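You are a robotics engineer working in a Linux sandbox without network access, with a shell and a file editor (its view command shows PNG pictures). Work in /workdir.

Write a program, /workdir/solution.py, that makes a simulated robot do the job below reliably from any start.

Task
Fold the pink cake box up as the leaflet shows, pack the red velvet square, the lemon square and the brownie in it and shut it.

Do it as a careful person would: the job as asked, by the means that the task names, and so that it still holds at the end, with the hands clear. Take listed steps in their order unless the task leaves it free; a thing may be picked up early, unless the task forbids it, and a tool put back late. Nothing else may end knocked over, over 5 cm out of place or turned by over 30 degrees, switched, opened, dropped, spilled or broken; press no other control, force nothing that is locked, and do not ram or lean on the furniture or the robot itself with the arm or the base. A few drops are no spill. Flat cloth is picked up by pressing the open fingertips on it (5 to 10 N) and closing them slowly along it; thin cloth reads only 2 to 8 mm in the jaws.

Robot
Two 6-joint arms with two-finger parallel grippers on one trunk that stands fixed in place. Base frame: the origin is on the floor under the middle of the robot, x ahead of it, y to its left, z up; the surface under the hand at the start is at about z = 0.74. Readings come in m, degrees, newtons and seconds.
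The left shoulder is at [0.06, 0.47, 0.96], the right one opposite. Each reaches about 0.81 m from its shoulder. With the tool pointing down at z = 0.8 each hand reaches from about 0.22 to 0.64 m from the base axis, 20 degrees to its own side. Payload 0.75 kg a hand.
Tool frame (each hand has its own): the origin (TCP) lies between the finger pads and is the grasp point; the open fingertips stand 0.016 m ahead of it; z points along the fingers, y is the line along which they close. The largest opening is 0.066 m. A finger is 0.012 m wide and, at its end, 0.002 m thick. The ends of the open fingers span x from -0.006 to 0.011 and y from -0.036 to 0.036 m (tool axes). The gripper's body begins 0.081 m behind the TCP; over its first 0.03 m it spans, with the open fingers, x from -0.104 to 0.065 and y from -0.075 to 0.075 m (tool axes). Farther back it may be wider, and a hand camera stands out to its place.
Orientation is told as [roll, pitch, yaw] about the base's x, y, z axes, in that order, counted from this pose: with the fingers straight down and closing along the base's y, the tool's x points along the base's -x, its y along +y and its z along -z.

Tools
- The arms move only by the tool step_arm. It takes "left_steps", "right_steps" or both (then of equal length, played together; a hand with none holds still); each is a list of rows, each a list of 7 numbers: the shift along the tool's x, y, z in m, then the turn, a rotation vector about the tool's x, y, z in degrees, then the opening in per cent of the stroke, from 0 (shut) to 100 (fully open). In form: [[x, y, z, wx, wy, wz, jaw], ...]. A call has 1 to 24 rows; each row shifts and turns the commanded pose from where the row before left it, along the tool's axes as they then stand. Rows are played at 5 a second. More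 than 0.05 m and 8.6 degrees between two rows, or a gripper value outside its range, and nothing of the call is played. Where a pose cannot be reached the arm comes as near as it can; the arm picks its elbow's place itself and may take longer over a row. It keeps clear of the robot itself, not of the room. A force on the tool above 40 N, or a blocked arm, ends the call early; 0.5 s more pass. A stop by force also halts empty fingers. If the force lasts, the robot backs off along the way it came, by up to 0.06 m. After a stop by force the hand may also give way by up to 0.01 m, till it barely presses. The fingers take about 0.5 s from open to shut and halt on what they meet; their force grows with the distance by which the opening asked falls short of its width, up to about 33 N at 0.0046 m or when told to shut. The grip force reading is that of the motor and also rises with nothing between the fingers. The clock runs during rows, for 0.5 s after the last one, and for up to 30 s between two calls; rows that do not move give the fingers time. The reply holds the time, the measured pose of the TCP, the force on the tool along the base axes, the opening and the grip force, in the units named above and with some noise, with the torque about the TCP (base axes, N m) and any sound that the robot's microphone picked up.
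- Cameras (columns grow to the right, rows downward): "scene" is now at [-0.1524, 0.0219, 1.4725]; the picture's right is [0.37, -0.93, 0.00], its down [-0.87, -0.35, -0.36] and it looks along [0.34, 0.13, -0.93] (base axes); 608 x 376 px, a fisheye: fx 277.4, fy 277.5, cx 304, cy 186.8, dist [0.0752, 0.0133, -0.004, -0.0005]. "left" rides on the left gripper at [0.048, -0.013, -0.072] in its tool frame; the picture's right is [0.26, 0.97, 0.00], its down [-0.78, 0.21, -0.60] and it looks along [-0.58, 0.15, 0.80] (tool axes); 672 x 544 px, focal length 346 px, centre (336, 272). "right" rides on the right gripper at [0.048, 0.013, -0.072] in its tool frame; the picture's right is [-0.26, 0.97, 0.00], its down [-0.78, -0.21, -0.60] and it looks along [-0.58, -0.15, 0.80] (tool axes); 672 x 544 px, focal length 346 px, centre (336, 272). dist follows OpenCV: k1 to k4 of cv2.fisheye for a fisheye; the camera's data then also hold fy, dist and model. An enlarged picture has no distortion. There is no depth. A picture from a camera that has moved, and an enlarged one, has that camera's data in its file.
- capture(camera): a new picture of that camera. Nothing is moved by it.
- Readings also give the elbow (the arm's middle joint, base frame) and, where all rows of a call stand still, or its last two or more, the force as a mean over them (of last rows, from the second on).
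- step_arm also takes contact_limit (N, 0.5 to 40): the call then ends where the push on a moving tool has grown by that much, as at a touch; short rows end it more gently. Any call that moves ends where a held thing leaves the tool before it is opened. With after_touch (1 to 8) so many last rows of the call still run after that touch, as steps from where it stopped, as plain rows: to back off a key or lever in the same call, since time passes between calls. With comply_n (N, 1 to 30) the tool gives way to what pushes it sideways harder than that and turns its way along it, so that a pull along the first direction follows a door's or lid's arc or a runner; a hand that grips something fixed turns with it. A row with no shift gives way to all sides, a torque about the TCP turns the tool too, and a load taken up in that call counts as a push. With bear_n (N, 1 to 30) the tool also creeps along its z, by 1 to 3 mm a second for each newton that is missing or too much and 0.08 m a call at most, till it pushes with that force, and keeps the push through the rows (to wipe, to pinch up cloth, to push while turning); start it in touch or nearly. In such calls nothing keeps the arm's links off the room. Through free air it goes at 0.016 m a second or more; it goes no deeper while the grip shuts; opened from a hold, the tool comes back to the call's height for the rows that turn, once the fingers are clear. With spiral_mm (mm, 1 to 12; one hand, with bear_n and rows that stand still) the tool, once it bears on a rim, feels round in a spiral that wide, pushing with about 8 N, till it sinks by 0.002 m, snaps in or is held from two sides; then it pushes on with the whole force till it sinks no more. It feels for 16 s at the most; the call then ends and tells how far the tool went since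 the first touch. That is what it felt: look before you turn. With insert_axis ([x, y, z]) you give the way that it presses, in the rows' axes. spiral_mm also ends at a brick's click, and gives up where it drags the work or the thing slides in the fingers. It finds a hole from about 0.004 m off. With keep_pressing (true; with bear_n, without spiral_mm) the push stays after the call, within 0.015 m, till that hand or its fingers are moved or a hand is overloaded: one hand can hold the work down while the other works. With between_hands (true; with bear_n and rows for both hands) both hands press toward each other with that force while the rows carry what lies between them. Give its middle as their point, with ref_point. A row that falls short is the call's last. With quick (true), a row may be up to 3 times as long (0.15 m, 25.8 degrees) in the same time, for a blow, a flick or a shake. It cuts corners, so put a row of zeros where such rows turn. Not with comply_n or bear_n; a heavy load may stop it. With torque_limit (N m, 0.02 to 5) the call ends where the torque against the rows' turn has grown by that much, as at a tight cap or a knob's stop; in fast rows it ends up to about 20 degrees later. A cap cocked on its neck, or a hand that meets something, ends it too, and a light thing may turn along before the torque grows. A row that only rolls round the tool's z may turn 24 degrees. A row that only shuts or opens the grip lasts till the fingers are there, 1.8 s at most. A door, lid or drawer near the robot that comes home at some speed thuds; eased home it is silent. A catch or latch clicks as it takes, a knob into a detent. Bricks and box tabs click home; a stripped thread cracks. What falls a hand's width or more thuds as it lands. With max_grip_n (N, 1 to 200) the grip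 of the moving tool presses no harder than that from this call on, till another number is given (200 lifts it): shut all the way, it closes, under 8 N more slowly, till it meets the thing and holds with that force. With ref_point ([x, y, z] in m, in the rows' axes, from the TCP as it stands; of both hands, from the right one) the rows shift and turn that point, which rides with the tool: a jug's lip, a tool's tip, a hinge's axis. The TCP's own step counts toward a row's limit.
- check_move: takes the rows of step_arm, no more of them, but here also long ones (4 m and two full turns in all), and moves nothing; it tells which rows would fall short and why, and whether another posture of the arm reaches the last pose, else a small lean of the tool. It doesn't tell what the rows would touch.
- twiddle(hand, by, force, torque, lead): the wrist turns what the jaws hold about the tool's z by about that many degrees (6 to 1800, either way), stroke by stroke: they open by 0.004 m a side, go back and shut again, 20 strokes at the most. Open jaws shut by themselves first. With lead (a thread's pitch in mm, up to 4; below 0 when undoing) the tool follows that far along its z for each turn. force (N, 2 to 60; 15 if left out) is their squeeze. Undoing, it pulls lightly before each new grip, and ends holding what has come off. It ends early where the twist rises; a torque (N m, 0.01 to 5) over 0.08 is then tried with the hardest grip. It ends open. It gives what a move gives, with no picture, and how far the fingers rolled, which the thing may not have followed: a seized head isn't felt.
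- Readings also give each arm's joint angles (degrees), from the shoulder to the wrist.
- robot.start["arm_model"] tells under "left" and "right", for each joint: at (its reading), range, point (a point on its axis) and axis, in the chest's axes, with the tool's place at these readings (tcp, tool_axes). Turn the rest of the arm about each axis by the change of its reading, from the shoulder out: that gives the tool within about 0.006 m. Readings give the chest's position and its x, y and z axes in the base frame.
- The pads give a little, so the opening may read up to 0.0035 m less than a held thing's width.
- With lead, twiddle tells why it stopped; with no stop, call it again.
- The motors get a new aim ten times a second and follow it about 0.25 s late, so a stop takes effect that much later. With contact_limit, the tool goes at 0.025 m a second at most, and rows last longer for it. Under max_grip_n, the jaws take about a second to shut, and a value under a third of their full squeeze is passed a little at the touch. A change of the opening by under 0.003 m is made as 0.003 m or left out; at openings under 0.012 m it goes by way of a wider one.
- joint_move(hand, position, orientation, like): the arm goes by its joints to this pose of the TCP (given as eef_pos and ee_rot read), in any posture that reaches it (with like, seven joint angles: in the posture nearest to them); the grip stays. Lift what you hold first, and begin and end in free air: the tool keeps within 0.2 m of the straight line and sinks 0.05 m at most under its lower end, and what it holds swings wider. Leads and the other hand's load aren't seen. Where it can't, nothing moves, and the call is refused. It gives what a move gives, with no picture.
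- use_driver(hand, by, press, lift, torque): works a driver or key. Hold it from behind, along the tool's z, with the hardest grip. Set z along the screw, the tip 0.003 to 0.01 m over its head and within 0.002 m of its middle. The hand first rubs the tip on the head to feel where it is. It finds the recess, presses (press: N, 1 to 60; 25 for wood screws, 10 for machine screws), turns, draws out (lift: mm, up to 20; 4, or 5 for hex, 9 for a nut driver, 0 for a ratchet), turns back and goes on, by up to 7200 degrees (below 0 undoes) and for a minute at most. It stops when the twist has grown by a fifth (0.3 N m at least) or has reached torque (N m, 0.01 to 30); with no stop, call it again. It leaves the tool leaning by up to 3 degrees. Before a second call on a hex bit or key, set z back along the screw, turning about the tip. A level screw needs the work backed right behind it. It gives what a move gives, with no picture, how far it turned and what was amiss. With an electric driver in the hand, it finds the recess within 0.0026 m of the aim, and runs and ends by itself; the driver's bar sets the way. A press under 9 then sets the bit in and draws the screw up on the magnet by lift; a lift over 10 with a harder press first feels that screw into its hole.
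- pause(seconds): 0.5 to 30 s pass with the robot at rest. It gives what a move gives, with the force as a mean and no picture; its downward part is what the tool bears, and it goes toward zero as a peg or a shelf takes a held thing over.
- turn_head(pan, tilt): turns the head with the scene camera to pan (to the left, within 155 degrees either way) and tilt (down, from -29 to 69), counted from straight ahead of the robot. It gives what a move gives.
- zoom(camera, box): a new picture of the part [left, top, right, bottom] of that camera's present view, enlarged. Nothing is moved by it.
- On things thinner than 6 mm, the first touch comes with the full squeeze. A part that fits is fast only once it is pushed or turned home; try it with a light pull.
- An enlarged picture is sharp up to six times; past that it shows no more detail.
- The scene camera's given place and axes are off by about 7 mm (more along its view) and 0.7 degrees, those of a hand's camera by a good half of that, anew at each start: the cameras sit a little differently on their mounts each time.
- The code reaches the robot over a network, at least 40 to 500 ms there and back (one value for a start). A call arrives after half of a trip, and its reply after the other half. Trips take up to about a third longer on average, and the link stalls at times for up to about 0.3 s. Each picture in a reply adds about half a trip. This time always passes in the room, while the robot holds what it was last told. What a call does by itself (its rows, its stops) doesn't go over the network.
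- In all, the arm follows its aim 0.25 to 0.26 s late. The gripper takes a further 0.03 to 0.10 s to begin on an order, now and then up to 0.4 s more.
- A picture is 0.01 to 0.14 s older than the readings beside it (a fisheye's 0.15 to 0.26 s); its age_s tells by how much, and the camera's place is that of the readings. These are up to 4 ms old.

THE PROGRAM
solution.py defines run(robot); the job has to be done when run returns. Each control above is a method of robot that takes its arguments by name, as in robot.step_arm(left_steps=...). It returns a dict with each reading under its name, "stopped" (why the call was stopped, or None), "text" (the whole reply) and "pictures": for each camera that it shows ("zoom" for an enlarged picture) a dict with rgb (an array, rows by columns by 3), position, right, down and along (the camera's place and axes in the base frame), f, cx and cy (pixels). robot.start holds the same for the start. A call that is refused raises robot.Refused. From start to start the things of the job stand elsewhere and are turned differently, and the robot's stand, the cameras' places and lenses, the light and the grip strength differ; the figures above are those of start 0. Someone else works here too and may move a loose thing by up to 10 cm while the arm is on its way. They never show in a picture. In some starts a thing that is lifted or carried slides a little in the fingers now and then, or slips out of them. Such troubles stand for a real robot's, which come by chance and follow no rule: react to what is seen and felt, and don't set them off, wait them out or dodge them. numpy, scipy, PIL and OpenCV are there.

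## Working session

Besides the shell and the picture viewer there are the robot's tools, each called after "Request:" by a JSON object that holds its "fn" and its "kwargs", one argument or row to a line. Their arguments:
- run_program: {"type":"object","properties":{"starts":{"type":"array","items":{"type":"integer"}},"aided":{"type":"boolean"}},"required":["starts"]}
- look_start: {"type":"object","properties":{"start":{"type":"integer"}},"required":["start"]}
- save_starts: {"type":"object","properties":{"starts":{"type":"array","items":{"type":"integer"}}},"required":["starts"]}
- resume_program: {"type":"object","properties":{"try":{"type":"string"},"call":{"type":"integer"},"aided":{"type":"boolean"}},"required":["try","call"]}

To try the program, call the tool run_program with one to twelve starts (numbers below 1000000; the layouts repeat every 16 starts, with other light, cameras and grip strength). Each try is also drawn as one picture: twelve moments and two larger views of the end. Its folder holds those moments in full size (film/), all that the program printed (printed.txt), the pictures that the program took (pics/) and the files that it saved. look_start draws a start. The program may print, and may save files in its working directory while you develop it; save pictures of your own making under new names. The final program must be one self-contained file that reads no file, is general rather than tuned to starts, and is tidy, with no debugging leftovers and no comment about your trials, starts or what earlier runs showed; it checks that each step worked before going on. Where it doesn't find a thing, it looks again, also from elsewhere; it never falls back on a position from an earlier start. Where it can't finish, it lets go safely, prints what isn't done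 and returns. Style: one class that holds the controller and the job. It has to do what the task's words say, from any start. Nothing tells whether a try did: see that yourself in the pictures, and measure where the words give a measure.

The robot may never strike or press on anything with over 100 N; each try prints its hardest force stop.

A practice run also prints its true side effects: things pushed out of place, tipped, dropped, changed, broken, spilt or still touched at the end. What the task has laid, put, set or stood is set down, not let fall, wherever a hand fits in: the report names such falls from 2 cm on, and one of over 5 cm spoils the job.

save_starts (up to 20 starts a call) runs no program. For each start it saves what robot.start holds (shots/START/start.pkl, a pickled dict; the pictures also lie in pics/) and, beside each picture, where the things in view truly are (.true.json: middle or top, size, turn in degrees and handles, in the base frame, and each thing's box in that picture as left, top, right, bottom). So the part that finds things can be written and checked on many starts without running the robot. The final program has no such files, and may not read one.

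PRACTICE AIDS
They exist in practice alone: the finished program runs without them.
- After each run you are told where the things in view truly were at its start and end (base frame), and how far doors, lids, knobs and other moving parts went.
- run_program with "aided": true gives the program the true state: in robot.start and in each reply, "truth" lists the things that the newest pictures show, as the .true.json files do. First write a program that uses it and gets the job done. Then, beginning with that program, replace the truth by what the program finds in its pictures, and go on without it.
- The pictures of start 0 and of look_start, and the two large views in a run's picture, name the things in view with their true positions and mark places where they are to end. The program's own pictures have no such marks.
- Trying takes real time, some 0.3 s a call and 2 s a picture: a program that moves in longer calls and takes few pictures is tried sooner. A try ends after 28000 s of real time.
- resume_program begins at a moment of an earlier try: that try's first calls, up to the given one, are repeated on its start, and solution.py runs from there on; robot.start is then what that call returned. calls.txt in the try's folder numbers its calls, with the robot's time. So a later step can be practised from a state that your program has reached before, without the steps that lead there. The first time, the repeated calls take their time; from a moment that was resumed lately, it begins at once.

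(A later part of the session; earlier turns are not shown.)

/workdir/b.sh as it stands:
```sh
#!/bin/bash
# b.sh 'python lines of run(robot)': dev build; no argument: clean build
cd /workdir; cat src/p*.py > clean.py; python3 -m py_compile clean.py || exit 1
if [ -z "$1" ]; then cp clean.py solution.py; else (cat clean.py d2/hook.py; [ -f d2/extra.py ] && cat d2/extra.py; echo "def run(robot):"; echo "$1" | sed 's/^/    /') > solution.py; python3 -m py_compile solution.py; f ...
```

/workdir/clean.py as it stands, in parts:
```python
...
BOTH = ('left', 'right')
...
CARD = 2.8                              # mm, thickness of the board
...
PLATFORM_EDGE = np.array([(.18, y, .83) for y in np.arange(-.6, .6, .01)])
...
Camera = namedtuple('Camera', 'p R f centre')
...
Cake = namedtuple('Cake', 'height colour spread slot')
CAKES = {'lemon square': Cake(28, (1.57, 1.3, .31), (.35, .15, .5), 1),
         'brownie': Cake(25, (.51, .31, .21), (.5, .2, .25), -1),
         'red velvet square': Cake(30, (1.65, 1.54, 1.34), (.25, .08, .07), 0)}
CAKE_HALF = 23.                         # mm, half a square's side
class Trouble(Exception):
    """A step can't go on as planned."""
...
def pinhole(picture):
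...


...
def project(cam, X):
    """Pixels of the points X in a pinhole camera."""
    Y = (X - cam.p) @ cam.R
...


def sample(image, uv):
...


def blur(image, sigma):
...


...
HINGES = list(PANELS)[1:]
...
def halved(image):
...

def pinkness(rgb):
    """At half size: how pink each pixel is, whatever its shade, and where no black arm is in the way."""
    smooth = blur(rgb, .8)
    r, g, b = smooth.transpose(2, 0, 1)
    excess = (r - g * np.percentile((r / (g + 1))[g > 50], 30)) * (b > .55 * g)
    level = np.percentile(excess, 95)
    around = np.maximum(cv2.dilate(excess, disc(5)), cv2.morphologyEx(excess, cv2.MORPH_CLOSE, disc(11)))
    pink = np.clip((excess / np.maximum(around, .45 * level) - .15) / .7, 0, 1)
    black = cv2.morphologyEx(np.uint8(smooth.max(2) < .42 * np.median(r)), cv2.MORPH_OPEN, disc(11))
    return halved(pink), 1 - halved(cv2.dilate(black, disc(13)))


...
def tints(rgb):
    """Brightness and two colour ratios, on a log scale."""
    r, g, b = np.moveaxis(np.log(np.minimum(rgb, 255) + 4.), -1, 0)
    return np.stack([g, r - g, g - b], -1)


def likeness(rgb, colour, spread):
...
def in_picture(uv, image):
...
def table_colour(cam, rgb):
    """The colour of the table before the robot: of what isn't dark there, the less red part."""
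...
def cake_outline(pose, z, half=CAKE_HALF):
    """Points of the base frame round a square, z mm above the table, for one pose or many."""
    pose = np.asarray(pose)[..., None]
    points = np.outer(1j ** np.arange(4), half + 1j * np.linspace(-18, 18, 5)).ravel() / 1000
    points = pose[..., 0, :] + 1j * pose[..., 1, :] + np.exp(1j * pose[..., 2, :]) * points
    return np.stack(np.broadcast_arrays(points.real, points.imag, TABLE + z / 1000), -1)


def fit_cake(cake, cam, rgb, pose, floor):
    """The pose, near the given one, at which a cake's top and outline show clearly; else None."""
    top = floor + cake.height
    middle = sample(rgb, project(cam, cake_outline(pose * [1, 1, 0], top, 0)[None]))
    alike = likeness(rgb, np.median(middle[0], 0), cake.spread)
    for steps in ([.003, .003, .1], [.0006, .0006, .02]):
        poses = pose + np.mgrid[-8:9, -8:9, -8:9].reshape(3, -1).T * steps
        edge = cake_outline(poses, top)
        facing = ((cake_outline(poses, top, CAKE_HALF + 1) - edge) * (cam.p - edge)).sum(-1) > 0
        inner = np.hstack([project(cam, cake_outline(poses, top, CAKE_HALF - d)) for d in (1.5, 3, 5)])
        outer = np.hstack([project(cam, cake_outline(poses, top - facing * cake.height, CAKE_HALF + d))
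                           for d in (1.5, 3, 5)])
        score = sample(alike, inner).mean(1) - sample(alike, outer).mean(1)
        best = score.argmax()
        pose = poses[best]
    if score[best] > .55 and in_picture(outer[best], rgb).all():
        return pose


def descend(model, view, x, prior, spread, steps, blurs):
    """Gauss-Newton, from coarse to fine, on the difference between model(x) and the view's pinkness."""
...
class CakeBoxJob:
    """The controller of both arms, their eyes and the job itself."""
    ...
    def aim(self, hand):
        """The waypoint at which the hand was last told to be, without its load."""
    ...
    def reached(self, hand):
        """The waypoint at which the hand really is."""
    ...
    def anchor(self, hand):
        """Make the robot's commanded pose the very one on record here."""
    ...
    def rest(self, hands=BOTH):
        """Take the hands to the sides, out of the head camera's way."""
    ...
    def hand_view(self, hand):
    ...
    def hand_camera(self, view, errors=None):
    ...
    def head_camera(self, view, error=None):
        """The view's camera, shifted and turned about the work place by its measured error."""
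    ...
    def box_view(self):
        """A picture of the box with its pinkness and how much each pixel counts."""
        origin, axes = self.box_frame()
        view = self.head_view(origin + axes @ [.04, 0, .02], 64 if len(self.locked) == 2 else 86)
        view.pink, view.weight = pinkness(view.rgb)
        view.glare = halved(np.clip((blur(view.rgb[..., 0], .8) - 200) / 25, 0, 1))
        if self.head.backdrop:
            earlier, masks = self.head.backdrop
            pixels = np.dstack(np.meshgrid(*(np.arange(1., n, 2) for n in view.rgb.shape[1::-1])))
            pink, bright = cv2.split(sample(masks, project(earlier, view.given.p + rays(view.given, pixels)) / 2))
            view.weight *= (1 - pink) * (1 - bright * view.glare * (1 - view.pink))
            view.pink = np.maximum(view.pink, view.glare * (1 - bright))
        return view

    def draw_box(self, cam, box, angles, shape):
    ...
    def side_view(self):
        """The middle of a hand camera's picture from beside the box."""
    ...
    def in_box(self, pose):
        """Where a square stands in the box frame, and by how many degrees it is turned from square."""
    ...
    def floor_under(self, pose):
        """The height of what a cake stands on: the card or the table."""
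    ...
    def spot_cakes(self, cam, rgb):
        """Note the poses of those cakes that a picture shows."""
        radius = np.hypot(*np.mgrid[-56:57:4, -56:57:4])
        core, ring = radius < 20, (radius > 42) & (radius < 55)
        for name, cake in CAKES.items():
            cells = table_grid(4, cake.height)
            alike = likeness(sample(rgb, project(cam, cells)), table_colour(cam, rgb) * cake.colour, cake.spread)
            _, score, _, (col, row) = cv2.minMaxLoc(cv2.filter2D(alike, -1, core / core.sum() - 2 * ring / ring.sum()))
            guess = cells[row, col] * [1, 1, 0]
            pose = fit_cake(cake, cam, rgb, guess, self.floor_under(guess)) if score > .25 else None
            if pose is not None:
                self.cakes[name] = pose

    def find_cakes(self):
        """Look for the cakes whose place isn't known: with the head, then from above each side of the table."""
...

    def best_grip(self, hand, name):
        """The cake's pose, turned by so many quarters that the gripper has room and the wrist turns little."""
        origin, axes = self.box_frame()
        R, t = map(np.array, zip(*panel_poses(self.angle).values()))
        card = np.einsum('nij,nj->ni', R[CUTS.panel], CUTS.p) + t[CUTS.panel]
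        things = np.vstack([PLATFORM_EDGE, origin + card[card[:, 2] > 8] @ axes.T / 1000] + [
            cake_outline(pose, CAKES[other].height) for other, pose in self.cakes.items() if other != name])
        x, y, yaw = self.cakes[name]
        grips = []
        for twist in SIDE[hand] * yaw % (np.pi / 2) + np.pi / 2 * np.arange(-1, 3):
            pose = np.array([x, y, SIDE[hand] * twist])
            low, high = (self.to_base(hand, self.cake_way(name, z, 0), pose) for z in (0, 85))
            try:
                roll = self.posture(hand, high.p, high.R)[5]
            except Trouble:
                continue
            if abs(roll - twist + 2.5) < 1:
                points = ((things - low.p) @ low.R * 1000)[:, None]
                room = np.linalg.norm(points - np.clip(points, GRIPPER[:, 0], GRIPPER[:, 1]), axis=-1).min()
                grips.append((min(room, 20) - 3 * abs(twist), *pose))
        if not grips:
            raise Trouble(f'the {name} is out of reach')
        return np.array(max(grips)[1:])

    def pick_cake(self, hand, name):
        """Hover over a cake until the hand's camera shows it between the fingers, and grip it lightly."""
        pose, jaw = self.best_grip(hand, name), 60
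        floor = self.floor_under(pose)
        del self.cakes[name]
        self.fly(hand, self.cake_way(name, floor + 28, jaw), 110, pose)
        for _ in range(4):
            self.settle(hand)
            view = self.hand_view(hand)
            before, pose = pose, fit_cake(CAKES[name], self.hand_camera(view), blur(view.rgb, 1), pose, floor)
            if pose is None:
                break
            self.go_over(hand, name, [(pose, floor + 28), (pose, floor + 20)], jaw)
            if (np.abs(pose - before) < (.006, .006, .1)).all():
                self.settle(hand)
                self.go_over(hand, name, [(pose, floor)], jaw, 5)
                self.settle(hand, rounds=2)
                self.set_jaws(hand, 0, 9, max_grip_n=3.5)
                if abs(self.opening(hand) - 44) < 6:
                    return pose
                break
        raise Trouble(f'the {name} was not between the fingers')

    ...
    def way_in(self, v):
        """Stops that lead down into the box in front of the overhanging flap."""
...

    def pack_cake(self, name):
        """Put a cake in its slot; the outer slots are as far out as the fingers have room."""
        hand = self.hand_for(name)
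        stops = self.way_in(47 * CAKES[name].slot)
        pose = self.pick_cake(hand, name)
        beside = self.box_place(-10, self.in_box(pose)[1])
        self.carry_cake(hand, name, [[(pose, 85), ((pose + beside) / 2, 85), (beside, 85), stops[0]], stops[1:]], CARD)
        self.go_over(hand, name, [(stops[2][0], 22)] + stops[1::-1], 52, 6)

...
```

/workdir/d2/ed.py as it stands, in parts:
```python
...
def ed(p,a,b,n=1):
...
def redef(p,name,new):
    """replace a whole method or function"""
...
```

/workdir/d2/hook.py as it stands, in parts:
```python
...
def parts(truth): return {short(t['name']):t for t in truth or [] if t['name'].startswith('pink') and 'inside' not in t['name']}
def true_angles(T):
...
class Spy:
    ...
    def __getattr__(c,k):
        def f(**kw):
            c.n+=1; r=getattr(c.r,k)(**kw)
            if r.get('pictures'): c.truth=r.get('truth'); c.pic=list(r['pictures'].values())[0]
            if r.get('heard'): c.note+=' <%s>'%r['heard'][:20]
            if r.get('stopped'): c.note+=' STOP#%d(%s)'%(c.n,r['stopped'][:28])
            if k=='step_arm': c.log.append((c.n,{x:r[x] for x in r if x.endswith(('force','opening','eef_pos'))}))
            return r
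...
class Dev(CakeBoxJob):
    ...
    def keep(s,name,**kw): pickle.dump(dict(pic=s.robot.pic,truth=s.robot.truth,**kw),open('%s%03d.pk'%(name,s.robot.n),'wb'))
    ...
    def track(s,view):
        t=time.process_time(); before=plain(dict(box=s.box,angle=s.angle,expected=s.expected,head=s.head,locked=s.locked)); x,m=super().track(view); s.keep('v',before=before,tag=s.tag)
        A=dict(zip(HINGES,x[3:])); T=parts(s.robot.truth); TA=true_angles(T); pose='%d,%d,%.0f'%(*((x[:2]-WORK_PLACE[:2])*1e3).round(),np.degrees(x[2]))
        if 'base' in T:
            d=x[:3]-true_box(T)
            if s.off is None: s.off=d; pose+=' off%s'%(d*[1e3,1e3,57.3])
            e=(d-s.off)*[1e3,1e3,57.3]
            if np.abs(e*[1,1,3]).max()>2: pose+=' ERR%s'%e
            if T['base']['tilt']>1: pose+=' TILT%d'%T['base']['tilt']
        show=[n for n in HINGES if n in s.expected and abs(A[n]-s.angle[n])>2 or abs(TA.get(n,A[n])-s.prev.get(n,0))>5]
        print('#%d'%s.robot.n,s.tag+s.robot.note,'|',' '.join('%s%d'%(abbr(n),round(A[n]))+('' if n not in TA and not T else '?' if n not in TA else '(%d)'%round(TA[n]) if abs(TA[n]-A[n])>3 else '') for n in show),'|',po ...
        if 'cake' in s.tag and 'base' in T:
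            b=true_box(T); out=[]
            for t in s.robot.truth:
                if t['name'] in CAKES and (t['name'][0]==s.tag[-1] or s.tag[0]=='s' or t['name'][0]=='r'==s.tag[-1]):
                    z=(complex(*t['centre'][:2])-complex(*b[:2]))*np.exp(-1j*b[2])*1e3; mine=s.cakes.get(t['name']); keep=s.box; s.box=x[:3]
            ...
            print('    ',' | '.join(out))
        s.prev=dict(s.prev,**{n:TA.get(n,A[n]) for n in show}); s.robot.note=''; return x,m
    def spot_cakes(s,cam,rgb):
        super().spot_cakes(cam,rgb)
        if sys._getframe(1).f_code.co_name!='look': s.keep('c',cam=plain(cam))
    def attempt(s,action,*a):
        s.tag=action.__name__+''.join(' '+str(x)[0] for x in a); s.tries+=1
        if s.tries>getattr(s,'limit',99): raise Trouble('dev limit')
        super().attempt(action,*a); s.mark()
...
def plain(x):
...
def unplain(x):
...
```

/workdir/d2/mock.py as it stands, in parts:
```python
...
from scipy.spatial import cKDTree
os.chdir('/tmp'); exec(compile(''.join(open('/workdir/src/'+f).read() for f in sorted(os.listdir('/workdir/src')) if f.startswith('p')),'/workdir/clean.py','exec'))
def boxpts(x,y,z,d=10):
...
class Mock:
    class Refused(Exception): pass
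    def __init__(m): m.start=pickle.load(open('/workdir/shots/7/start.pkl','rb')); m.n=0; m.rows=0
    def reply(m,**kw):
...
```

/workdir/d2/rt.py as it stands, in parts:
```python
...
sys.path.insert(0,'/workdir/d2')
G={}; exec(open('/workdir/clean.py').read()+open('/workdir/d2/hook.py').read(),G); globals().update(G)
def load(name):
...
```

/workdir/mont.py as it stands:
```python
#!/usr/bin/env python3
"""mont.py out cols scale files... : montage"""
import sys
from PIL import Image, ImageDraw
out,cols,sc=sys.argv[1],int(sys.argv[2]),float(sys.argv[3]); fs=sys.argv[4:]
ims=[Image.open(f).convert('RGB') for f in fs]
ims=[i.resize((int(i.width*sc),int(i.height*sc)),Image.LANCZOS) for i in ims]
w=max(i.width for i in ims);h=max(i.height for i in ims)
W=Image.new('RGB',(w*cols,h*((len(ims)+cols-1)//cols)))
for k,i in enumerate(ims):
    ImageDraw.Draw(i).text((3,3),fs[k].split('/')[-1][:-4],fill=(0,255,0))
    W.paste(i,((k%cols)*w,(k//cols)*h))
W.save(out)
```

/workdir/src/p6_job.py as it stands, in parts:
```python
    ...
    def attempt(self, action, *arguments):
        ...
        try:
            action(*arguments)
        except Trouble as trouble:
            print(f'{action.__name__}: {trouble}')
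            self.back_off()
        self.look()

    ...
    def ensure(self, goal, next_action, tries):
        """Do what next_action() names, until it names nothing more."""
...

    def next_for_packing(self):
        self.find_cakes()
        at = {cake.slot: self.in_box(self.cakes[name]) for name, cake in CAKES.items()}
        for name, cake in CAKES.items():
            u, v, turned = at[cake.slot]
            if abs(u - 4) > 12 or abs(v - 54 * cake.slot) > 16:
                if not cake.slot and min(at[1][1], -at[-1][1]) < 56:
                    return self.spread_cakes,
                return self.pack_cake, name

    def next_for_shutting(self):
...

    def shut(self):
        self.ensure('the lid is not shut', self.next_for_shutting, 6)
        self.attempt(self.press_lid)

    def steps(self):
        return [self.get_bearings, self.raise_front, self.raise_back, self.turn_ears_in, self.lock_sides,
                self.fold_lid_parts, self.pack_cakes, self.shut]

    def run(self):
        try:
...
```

View /tmp/m.png

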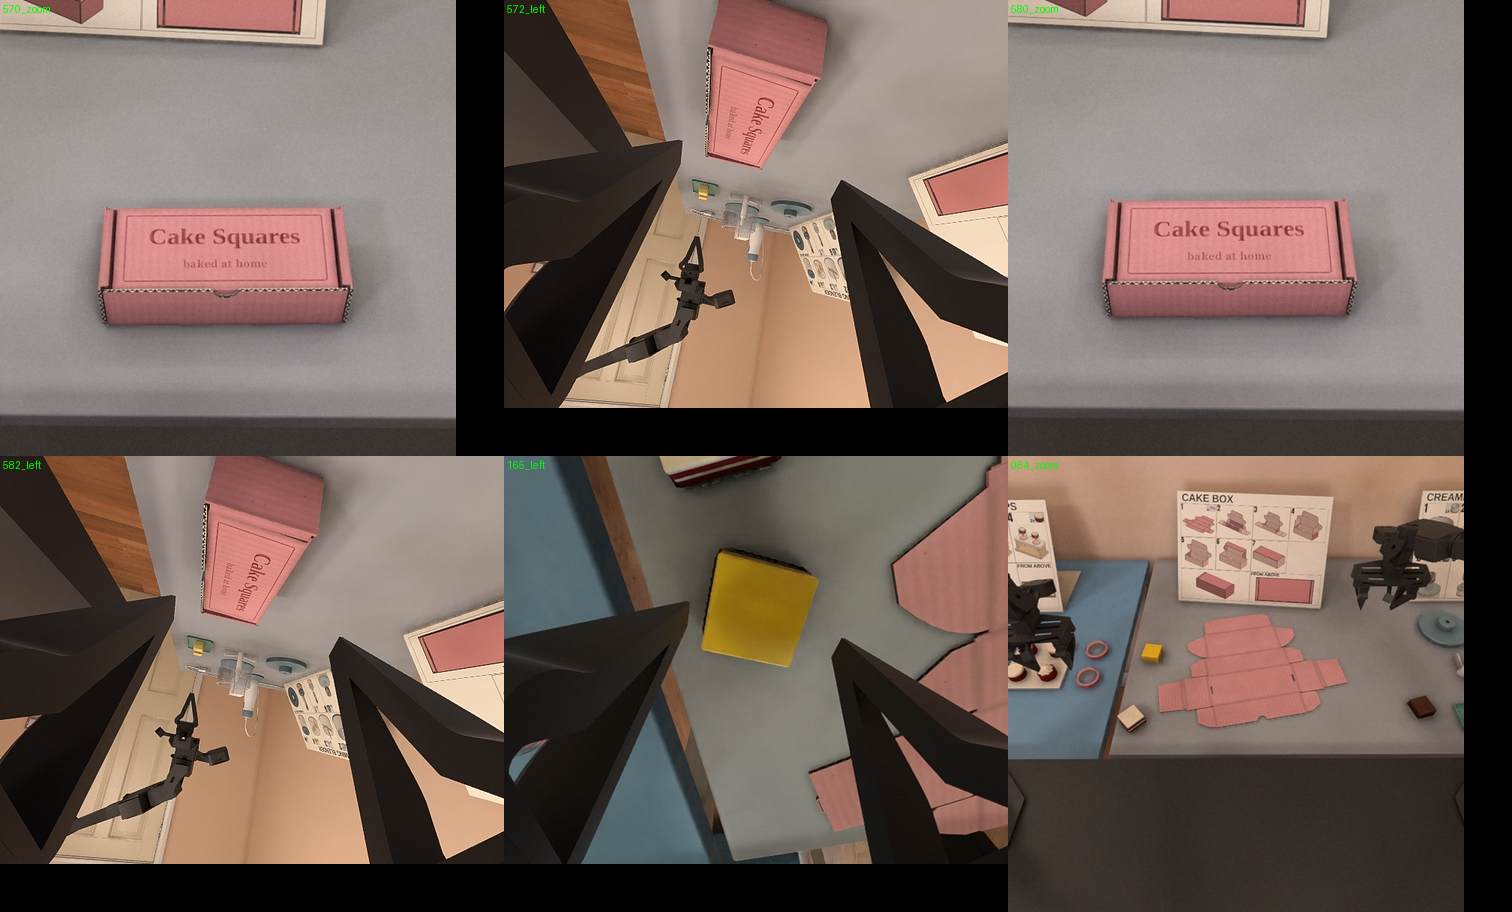

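```bash
cd /workdir && cat > d2/ck2.py <<'E'
import pickle,glob,sys,json,numpy as np,cv2
src=open('/workdir/clean.py').read().replace("    if score[best] > .55","    SC.append(score[best])\n    if score[best] > .55"); SC=[]; exec(src)
np.set_printoptions(precision=2,suppress=True,linewidth=200)
for f in sys.argv[1:]:
    if f.endswith('.pk'):
        d=pickle.load(open(f,'rb')); rgb=d['pic']['rgb']; cam=Camera(*d['cam'][-4:]); T=d['truth']
    else:
        rgb=cv2.imread(f)[...,::-1]; cam=pinhole(json.load(open(f[:-3]+'json'))); T=[dict(name='lemon square',centre=[.465,.226],yaw=-23)]
    rgb=blur(rgb,1); tab=table_colour(cam,rgb); s=f[5:]+str(tab.round())
    for t in T:
        if t['name'] in CAKES:
            c=CAKES[t['name']]; pose=np.r_[t['centre'][:2],np.radians(t['yaw'])]; uv=project(cam,cake_outline(pose,c.height,10)[None])
            if not in_picture(uv,rgb).all(): continue
            col=np.median(sample(rgb,uv)[0],0); fit_cake(c,cam,rgb,pose,0); s+=' | %s %s %s %.2f'%(t['name'][:3],col.round(),tints(col)-tints(tab*c.colour),SC[-1])
    print(s)
E
python3 d2/ck2.py runs/091_start8/c0*.pk runs/091_start{0,3,13}/c0[45]*.pk runs/091_start3/pics/165_left.png
```

```text
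091_start8/c055.pk[135. 121. 112.] | red [209. 172. 136.] [-0.08  0.02  0.02] 0.69 | lem [212. 155.  30.] [-0.01  0.01  0.13] 0.52 | bro [67. 36. 23.] [-0.03  0.01 -0.  ] 0.62
091_start8/c057.pk[153. 137. 127.] | lem [184. 147.  40.] [-0.19 -0.08 -0.2 ] 0.48
091_start8/c058.pk[135. 121. 112.] | red [216. 179. 143.] [-0.03  0.01  0.01] 0.67 | lem [212. 156.  31.] [-0.01  0.01  0.1 ] 0.52 | bro [68. 37. 23.] [-0.02 -0.    0.01] 0.64
091_start8/c061.pk[149. 133. 124.]
091_start8/c062.pk[135. 121. 113.] | red [218. 181. 144.] [-0.03  0.    0.01] 0.66 | lem [210. 153.  30.] [-0.03  0.01  0.09] 0.55 | bro [67. 36. 23.] [-0.04  0.01 -0.02] 0.62
091_start8/c065.pk[139. 129. 122.] | bro [67. 37. 23.] [-0.08  0.02  0.  ] 0.81
091_start8/c066.pk[133. 119. 110.] | red [208. 171. 137.] [-0.07  0.01  0.01] 0.68 | lem [212. 155.  30.] [0.   0.01 0.12] 0.52 | bro [67. 36. 22.] [-0.03  0.01  0.02] 0.62
091_start8/c069.pk[137. 127. 121.]
091_start8/c070.pk[134. 120. 112.] | red [208. 171. 137.] [-0.08  0.02  0.01] 0.68 | lem [212. 155.  30.] [-0.01  0.01  0.11] 0.52 | bro [66. 37. 23.] [-0.01 -0.03  0.01] 0.62
091_start0/c050.pk[154. 147. 146.] | red [230. 206. 176.] [-0.09 -0.    0.01] 0.68 | lem [231. 184.  44.] [-0.04 -0.01 -0.01] 0.57 | bro [84. 50. 34.] [ 0.08 -0.02 -0.01] 0.66
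091_start3/c045.pk[170. 152. 133.] | red [254. 219. 167.] [-0.06  0.06  0.  ] 0.65 | lem [254. 195.  42.] [-0.01  0.01 -0.02] 0.61 | bro [86. 46. 27.] [-0.02  0.01  0.  ] 0.63
091_start13/c052.pk[133. 120. 108.] | red [205. 170. 130.] [-0.08  0.02  0.02] 0.64 | lem [234. 185.  51.] [ 0.16 -0.05 -0.22] 0.67 | bro [67. 36. 21.] [-0.02  0.01  0.03] 0.64
091_start3/pics/165_left.png[127. 124. 114.] | lem [141. 107.  16.] [-0.4   0.07  0.28] 0.53
```

```bash
cd /workdir && python3 - <<'E'
exec(open('d2/ed.py').read())
redef('p1','fit_cake','''
def fit_cake(cake, cam, rgb, pose, floor):
    """The pose, near the given one, at which a cake's top and outline show clearly; else None."""
    top = floor + cake.height
    middle = sample(rgb, project(cam, cake_outline(pose * [1, 1, 0], top, 0)[None]))
    alike = likeness(rgb, np.median(middle[0], 0), cake.spread)
    for steps in ([.003, .003, .1], [.0006, .0006, .02]):
        poses = pose + np.mgrid[-8:9, -8:9, -8:9].reshape(3, -1).T * steps
        edge = cake_outline(poses, top)
        facing = ((cake_outline(poses, top, CAKE_HALF + 1) - edge) * (cam.p - edge)).sum(-1) > 0
        scores = []
        for margin in (1.5, 3.5, 6):
            inner = project(cam, cake_outline(poses, top, CAKE_HALF - margin))
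            outer = project(cam, cake_outline(poses, top - facing * cake.height, CAKE_HALF + margin))
            scores.append((sample(alike, inner) - sample(alike, outer)).mean(1))
        best = np.sum(scores, 0).argmax()
        pose = poses[best]
    if scores[-1][best] > .55 and in_picture(outer[best], rgb).all():
        return pose
''')
ed('p1',"half + 1j * np.linspace(-18, 18, 5)","half + 1j * np.linspace(-16, 16, 5)")
ed('p1',"np.minimum(rgb, 255) + 4.","np.minimum(rgb, 255) + 12.")
ed('p1',"(1.57, 1.3, .31), (.35, .15, .5)","(1.57, 1.3, .29), (.4, .15, .45)")
ed('p1',"(.51, .31, .21), (.5, .2, .25)","(.51, .31, .21), (.45, .17, .22)")
ed('p1',"(1.65, 1.54, 1.34), (.25, .08, .07)","(1.6, 1.47, 1.27), (.27, .08, .07)")
ed('/workdir/d2/hook.py',"""    def attempt(s,action,*a):""","""    def hand_view(s,hand):
        v=super().hand_view(hand)
        if sys._getframe(1).f_code.co_name in('pick_cake','side_view'): s.keep('h',cam=plain(s.hand_camera(v)),tag=s.tag)
        return v
    def measure_lid(s,view):
        super().measure_lid(view); print('     side view: lid %.0f flap %.0f'%(s.angle['lid'],s.angle['flap']),'(%s)'%true_angles(parts(s.robot.truth)).get('lid'))
    def attempt(s,action,*a):""")
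E
./b.sh; cat > d2/ck.py <<'E'
"""offline cake detector on saved pictures: stats of coarse and fine scores for true and false finds"""
import pickle,glob,sys,time,numpy as np,cv2
src=open('/workdir/clean.py').read().replace("    if scores[-1][best] >","    SC.append((scores[-1][best],pose,in_picture(outer[best], rgb).all()))\n    if scores[-1][best] >")
import re
src=re.sub(r"( +)(pose = fit_cake\(cake, cam, rgb, guess, self.floor_under\(guess\)\)).*",r"\1\2; CO.append((name,score,*SC[-1]))",src); SC=[]; CO=[]; exec(src); exec(open('/workdir/d2/hook.py').read())
np.set_printoptions(precision=2,suppress=True,linewidth=200)
class Mk: start=pickle.load(open('/workdir/shots/7/start.pkl','rb'))
R={}
for f in sorted(sum([glob.glob(a) for a in sys.argv[1:]],[])):
    d=pickle.load(open(f,'rb')); e=d['pic']; s=CakeBoxJob(Mk); s.locked={'left'}; CO.clear()
    if 'cam' in d: cam=Camera(*d['cam'][-4:])
    else: vars(s).update(unplain(d['before'])); cam=s.head_camera(SimpleNamespace(given=pinhole(e)))
    rgb=blur(e['rgb'],1); s.spot_cakes(cam,rgb); T={t['name']:t for t in d['truth']}
    for n,c,fine,p,inside in CO:
        if inside: R.setdefault((n[:3],f.split('/')[-1][0],n in T and np.hypot(*(p[:2]-T[n]['centre'][:2]))<.02),[]).append((c,fine,f[5:]))
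for k,v in sorted(R.items()):
    v.sort(key=lambda a:min(a[0],a[1]),reverse=not k[2]); print(k,len(v),'median',np.median([a[:2] for a in v],0),'worst',*['%.2f/%.2f %s'%a for a in v[:3]])
E
python3 d2/ck.py 'runs/091_start*/c*.pk' 'runs/087_start2/[ch]*.pk' 'runs/091_start13/v[2345]*.pk' 'runs/091_start0/v[145]*.pk' 'runs/090_start2/v*.pk'; sed -i 's/    if score\[best\] > .55","    SC.append(score\[best\])\\n    if score\[best\] > .55/    if scores[-1][best] >","    SC.append(scores[-1][best])\\n    if scores[-1][best] >/' d2/ck2.py;  python3 d2/ck2.py runs/091_start3/pics/165_left.png runs/091_start3/pics/059_left.png
```

```text
('bro', 'c', np.False_) 3 median [0.23 0.28] worst 0.28/0.28 091_start8/c057.pk 0.23/0.28 091_start8/c061.pk 0.13/0.25 087_start2/c401.pk
('bro', 'c', np.True_) 10 median [0.92 0.95] worst 0.96/0.90 091_start3/c045.pk 0.91/0.95 091_start8/c062.pk 0.91/0.93 091_start13/c052.pk
('bro', 'h', np.False_) 1 median [0.13 0.33] worst 0.13/0.33 087_start2/h404.pk
('bro', 'h', np.True_) 2 median [0.83 0.93] worst 0.73/0.91 087_start2/h414.pk 0.94/0.95 087_start2/h412.pk
('bro', 'v', np.False_) 15 median [0.21 0.39] worst 0.33/0.50 091_start13/v458.pk 0.29/0.57 091_start13/v398.pk 0.27/0.58 091_start13/v436.pk
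('bro', 'v', np.True_) 20 median [0.59 0.82] worst 0.52/0.82 091_start13/v484.pk 0.55/0.75 091_start0/v500.pk 0.56/0.82 091_start13/v496.pk
('lem', 'c', np.False_) 2 median [0.06 0.31] worst 0.11/0.30 087_start2/c402.pk 0.01/0.32 091_start8/c069.pk
('lem', 'c', np.True_) 10 median [0.96 0.89] worst 0.84/0.56 091_start8/c057.pk 0.77/0.93 091_start13/c052.pk 0.96/0.88 091_start8/c062.pk
('lem', 'h', np.False_) 2 median [0.01 0.29] worst 0.01/0.36 087_start2/h412.pk 0.01/0.23 087_start2/h414.pk
('lem', 'h', np.True_) 4 median [0.94 0.98] worst 0.79/0.97 087_start2/h404.pk 0.93/0.99 087_start2/h410.pk 0.95/0.99 087_start2/h408.pk
('lem', 'v', np.False_) 4 median [0.   0.47] worst 0.00/0.38 091_start13/v398.pk 0.00/0.48 091_start13/v410.pk 0.00/0.48 091_start13/v424.pk
('lem', 'v', np.True_) 31 median [0.95 0.92] worst 0.68/0.86 091_start13/v484.pk 0.68/0.86 091_start13/v458.pk 0.73/0.77 091_start13/v521.pk
('red', 'c', np.False_) 3 median [0.29 0.42] worst 0.31/0.64 091_start8/c057.pk 0.29/0.38 091_start8/c069.pk 0.27/0.42 091_start8/c065.pk
('red', 'c', np.True_) 9 median [0.95 0.96] worst 0.89/0.95 091_start0/c050.pk 0.90/0.94 091_start13/c052.pk 0.92/0.92 091_start3/c045.pk
('red', 'h', np.False_) 4 median [0.42 0.45] worst 0.44/0.51 087_start2/h412.pk 0.39/0.39 087_start2/h410.pk 0.45/0.37 087_start2/h408.pk
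('red', 'h', np.True_) 2 median [0.86 0.93] worst 0.82/0.91 087_start2/h404.pk 0.90/0.96 087_start2/h406.pk
('red', 'v', np.False_) 34 median [0.28 0.41] worst 0.38/0.45 091_start0/v422.pk 0.38/0.45 091_start0/v452.pk 0.37/0.45 091_start0/v461.pk
('red', 'v', np.True_) 10 median [0.89 0.97] worst 0.85/0.97 091_start0/v489.pk 0.88/0.97 091_start0/v195.pk 0.88/0.96 091_start0/v500.pk
091_start3/pics/165_left.png[127. 124. 114.] | lem [141. 106.  16.] [-0.38  0.06  0.09] 0.82
091_start3/pics/059_left.png[114. 112. 102.] | lem [135. 102.  15.] [-0.32  0.06  0.11] 0.83
```

```bash
cd /workdir && python3 d2/rt.py 091_start12/50 2>&1 | tail -3
```

```text
091_start12/50  m27 0.5s [-0.3  4.8 -0.1] F5(0) Lfe23(?) Lt18(?) Li15(?) Rbe5(?)
```

View /tmp/rt.png

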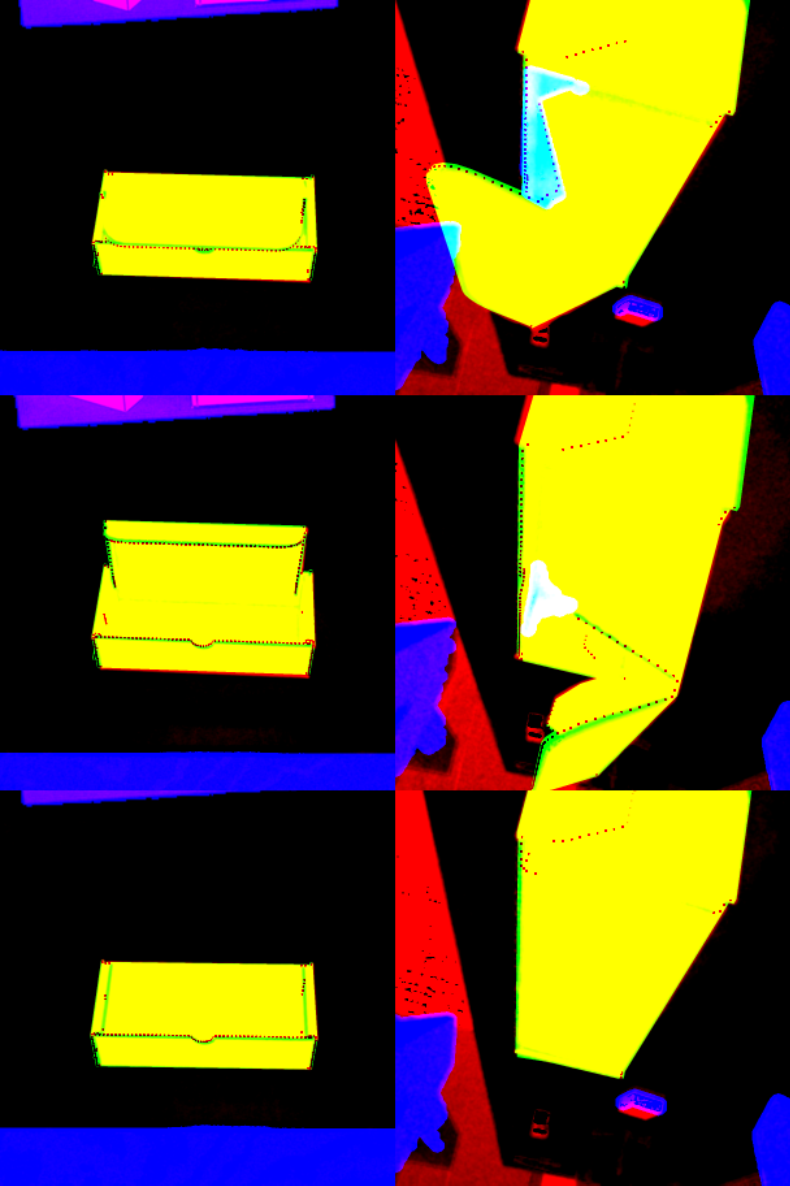

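```bash
cd /workdir && python3 - <<'E'
exec(open('d2/ed.py').read())
ed('p1',"scores[-1][best] > .55","scores[-1][best] > .62")
ed('p5',"""            pose = fit_cake(cake, cam, rgb, guess, self.floor_under(guess)) if score > .25 else None
            if pose is not None:
                self.cakes[name] = pose""","""            if score > .36 and np.linalg.norm((self.cakes.get(name, guess) - guess)[:2]) < .13:
                pose = fit_cake(cake, cam, rgb, guess, self.floor_under(guess))
                if pose is not None:
                    self.cakes[name] = pose""")
ed('p5',"""        pose, jaw = self.best_grip(hand, name), 60
        floor = self.floor_under(pose)
        del self.cakes[name]
""","""        pose, jaw = self.best_grip(hand, name, self.cakes.pop(name)), 60
        floor = self.floor_under(pose)
""")
ed('p5',"def best_grip(self, hand, name):","def best_grip(self, hand, name, pose):")
ed('p5',"""            cake_outline(pose, CAKES[other].height) for other, pose in self.cakes.items() if other != name])
        x, y, yaw = self.cakes[name]""","""            cake_outline(place, CAKES[other].height) for other, place in self.cakes.items()])
        x, y, yaw = pose""")
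E
cat d2/rt.py; python3 d2/rt.py -s 091_start12/50; python3 mont.py /tmp/m.png 2 1 runs/091_start12/pics/$(ls runs/091_start12/pics | grep zoom.png | sed -n 2p) /tmp/rt.png
```

```text
"""re-run the tracker on saved views: rt.py [-s] RUN/N ..."""
import sys,pickle,glob
sys.path.insert(0,'/workdir/d2')
G={}; exec(open('/workdir/clean.py').read()+open('/workdir/d2/hook.py').read(),G); globals().update(G)
def load(name):
    run_,n=name.split('/'); D=pickle.load(open(glob.glob('/workdir/runs/%s/v%03d.pk'%(run_+'_*'*('_' not in run_),int(n)))[0],'rb'))
    s=CakeBoxJob.__new__(CakeBoxJob); vars(s).update(unplain(D['before'])); s.packed={}
    s.head_view=lambda *a:SimpleNamespace(rgb=D['pic']['rgb'],given=pinhole(D['pic']))
    return s,s.box_view(),D
def overlay(s,view,x):
    im=view.rgb.copy(); o,R=s.box_frame(x[:3]); cam=s.head_camera(view); P=panel_poses(dict(zip(HINGES,x[3:])))
    for n,p in PANELS.items():
        X=np.c_[p.shape,np.full(len(p.shape),CARD)]@P[n][0].T+P[n][1]; cv2.polylines(im,[np.int32(project(cam,o+X@R.T/1000)*8)],True,(0,0,255),1,cv2.LINE_AA,3)
    return im
if __name__=='__main__':
    ims=[]
    for name in [a for a in sys.argv[1:] if a[0]!='-']:
        s,view,D=load(name); t=time.time(); x,m=s.track(view); T=parts(D['truth']); TA=true_angles(T); A=dict(zip(HINGES,x[3:]))
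        print(name,D['tag'],'m%.0f'%(m*1e3),'%.1fs'%(time.time()-t),(x[:3]-true_box(T))*[1e3,1e3,57.3] if 'base' in T else '',*['%s%d(%s)'%(abbr(n),round(A[n]),round(TA[n]) if n in TA else '?') for n in HINGES if abs(A[n]-TA.get(n,0))>4])
        ims.append(overlay(s,view,x))
        if '-r' in sys.argv:
            n=len(view.pink); dr=np.hstack([s.draw_box(c,x[:3],A,(n,n)) for c in [s.head_camera(view)]]); ims[-1]=np.uint8(np.clip(np.dstack([view.pink,dr,1-view.weight]),0,1)*255)
    if '-s' in sys.argv: cv2.imwrite('/tmp/rt.png',np.hstack([cv2.resize(i,(640,640)) for i in ims[:3]])[...,::-1])
    if '-r' in sys.argv: cv2.imwrite('/tmp/rt.png',cv2.resize(np.vstack(ims),None,fx=1.3,fy=1.3)[...,::-1])
091_start12/50  m27 0.5s [-0.3  4.8 -0.1] F5(0) Lfe23(?) Lt18(?) Li15(?) Rbe5(?)
```

View /tmp/m.png

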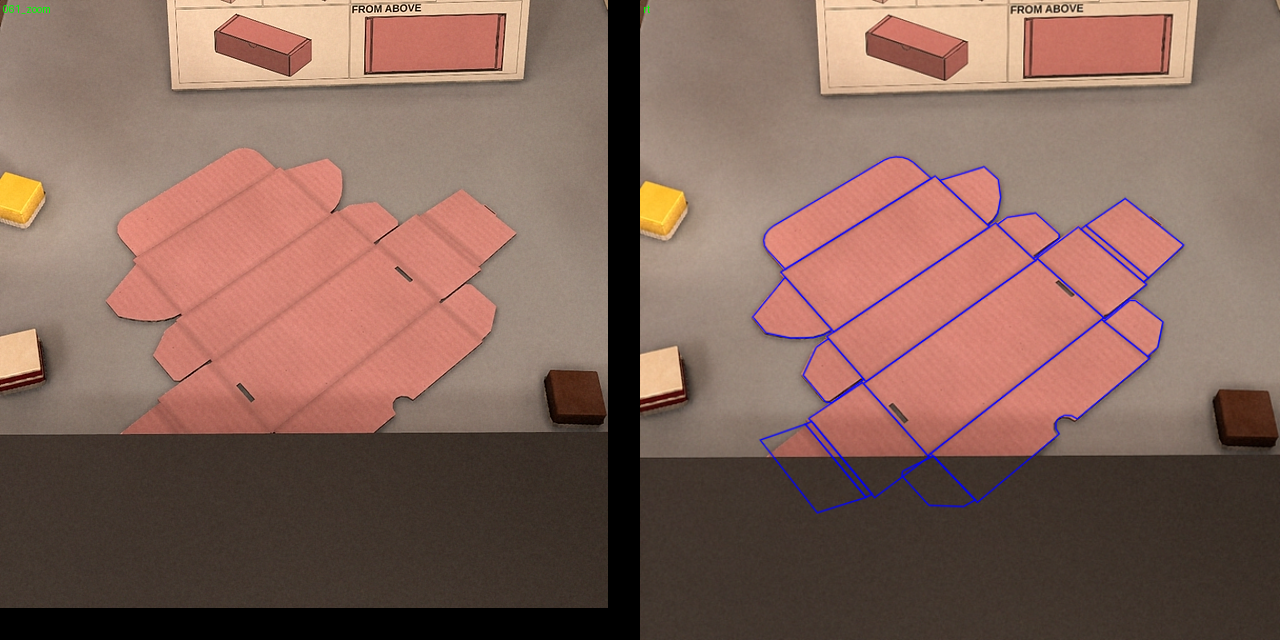

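```bash
cd /workdir && python3 - <<'E'
exec(open('d2/ed.py').read())
ed('p1',"smooth.max(2) < .42 * np.median(r)","smooth.max(2) < .42 * np.percentile(r, 60)")
ed('p3',"""        view.glare = halved(""","""        edge = project(self.head_camera(view), PLATFORM_EDGE[[0, -1]] + .01 * U) / 2
        cv2.fillConvexPoly(view.weight, np.int32([*edge, *edge[::-1] + (0, 999)]), 0)
        view.glare = halved(""")
redef('p3','look','''
    def view_with_cakes(self):
        """Like box_view, but the cakes in the picture are noted and don't count."""
        view = self.box_view()
        cam = self.head_camera(view)
        self.spot_cakes(cam, blur(view.rgb, 1))
        for name, pose in self.cakes.items():
            corners = np.vstack([cake_outline(pose, z, CAKE_HALF + 5) for z in (0, CAKES[name].height + CARD)])
            cv2.fillConvexPoly(view.weight, cv2.convexHull(np.int32(project(cam, corners) / 2)), 0)
        return view

    def search_box(self, view):
        """The pose, within a hand's width of the last one, at which the box as it is folded matches best."""
        cam, angles = self.head_camera(view), {**self.angle, **self.expected}
        poses = self.box + np.mgrid[-6:7, -6:7, -3:4].reshape(3, -1).T * [.02, .02, .17]
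        gain = (2 * view.pink - 1) * view.weight
        return max(poses, key=lambda pose: (self.draw_box(cam, pose, angles, gain.shape) * gain).sum())

    def look(self):
        """With the hands at rest, see where the box stands and how far each hinge is folded."""
        self.rest()
        for hand in BOTH:
            if np.linalg.norm(self.reached(hand).p - self.aim(hand).p) > 10:
                self.anchor(hand)
        view = self.view_with_cakes()
        x, misfit = self.track(view)
        if misfit > .04:
            self.box = self.search_box(view)
            x, misfit = min((x, misfit), self.track(self.view_with_cakes()), key=lambda fit: fit[1])
        if misfit > .15:
            raise Trouble('the box does not look as it should')
        self.box, self.angle = x[:3], dict(zip(HINGES, x[3:]))
        if self.expected.get('lid', 0) > 45:
            self.measure_lid(self.side_view())
        self.expected = {}
''')
ed('p5',"""        stops = self.way_in(47 * CAKES[name].slot)
""","""        slot = CAKES[name].slot
        stops = self.way_in(47 * slot if slot else np.mean(self.outer_cakes()))
""")
ed('p5',"""    def pack_cake(self, name):""","""    def outer_cakes(self):
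        \"\"\"How far to the left the left and the right cake stand in the box.\"\"\"
        return [self.in_box(self.cakes[name])[1] for name, cake in CAKES.items() if cake.slot]

    def pack_cake(self, name):""")
redef('p6','next_for_packing','''
    def next_for_packing(self):
        self.find_cakes()
        for name, cake in CAKES.items():
            u, v, _ = self.in_box(self.cakes[name])
            if abs(u - 4) > 12 or abs(v - 54 * cake.slot) > 16:
                if not cake.slot and np.ptp(self.outer_cakes()) < 112:
                    return self.spread_cakes,
                return self.pack_cake, name
''')
redef('p6','shut','''
    def shut(self):
        for _ in range(3):
            self.ensure('the lid is not shut', self.next_for_shutting, 6)
            self.attempt(self.press_lid)
            if self.angle['lid'] > 82:
                return
        raise Trouble('the lid does not stay shut')
''')
ed('p6',"""        except Trouble as trouble:
            print(f'{action.__name__}: {trouble}')""","""        except (Trouble, self.robot.Refused) as trouble:
            print(f'{action.__name__}: {trouble}')""")
ed('p6',"""        except Trouble as trouble:
            print('Not done:', trouble)""","""        except (Trouble, self.robot.Refused) as trouble:
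            print('Not done:', trouble)""")
# compact logging
ed('/workdir/d2/hook.py',"import sys\n","""import sys,builtins
SEQ=[]; QUIET=False
def print(*a):
    builtins.print(*a,file=open('log.txt','a'))
    if not QUIET: builtins.print(*a)
    else:
        t=' '.join(map(str,a))
        if t[0]=='#': w=t.split('|')[0].split(); SEQ.append(''.join(x[:2] for x in w[1].split('_'))+''.join(x[0].upper() for x in w[2:3] if x[0] in 'lrb')+'!'*('STOP' in t and 'force' in t)+'*'*('click' in t) if len(w)>1 else 'b')
        elif t.startswith(('NOT','end')): builtins.print(' '.join(SEQ),t); SEQ.clear()
        elif t[0]!=' ' or 'side view' in t or 'TILT' in t: SEQ.append('['+t.strip()[:70]+']')
""")
ed('/workdir/d2/hook.py',"s.robot.note=''; return x,m","s.robot.note=''; return x,m")
ed('/workdir/d2/hook.py',"c.note+=' STOP#%d(%s)'%(c.n,r['stopped'][:28])","c.note+=' STOP#%d(%s)'%(c.n,'lost' if 'left the tool' in r['stopped'] else 'force '+r['stopped'][:90])")
ed('/workdir/d2/hook.py',"!='look': s.keep('c'","!='view_with_cakes': s.keep('c'")
E
./b.sh; python3 d2/rt.py 091_start12/50 091_start0/49 091_start0/511;  ./b.sh "global QUIET; QUIET=True; s=begin(robot); play(s)"
```

```text
091_start12/50  m2 0.6s [-0.7  5.5 -0.3] F5(0) Lw-4(?) Rfe5(0) Rbe6(?) Ro5(?)
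091_start0/49  m2 0.6s [0.2 0.4 0.2]
091_start0/511 shut_lid m3 1.1s [ 1.7 -0.4  0.1] F90(?) B98(?) lid27(?) fl95(?) Lfe83(?) Lbe90(?) Lw107(?) Lo90(?) Lt89(?) Li90(?) Rfe94(?) Rbe91(?) Rw103(?) Rt103(84) Ri91(?)
```

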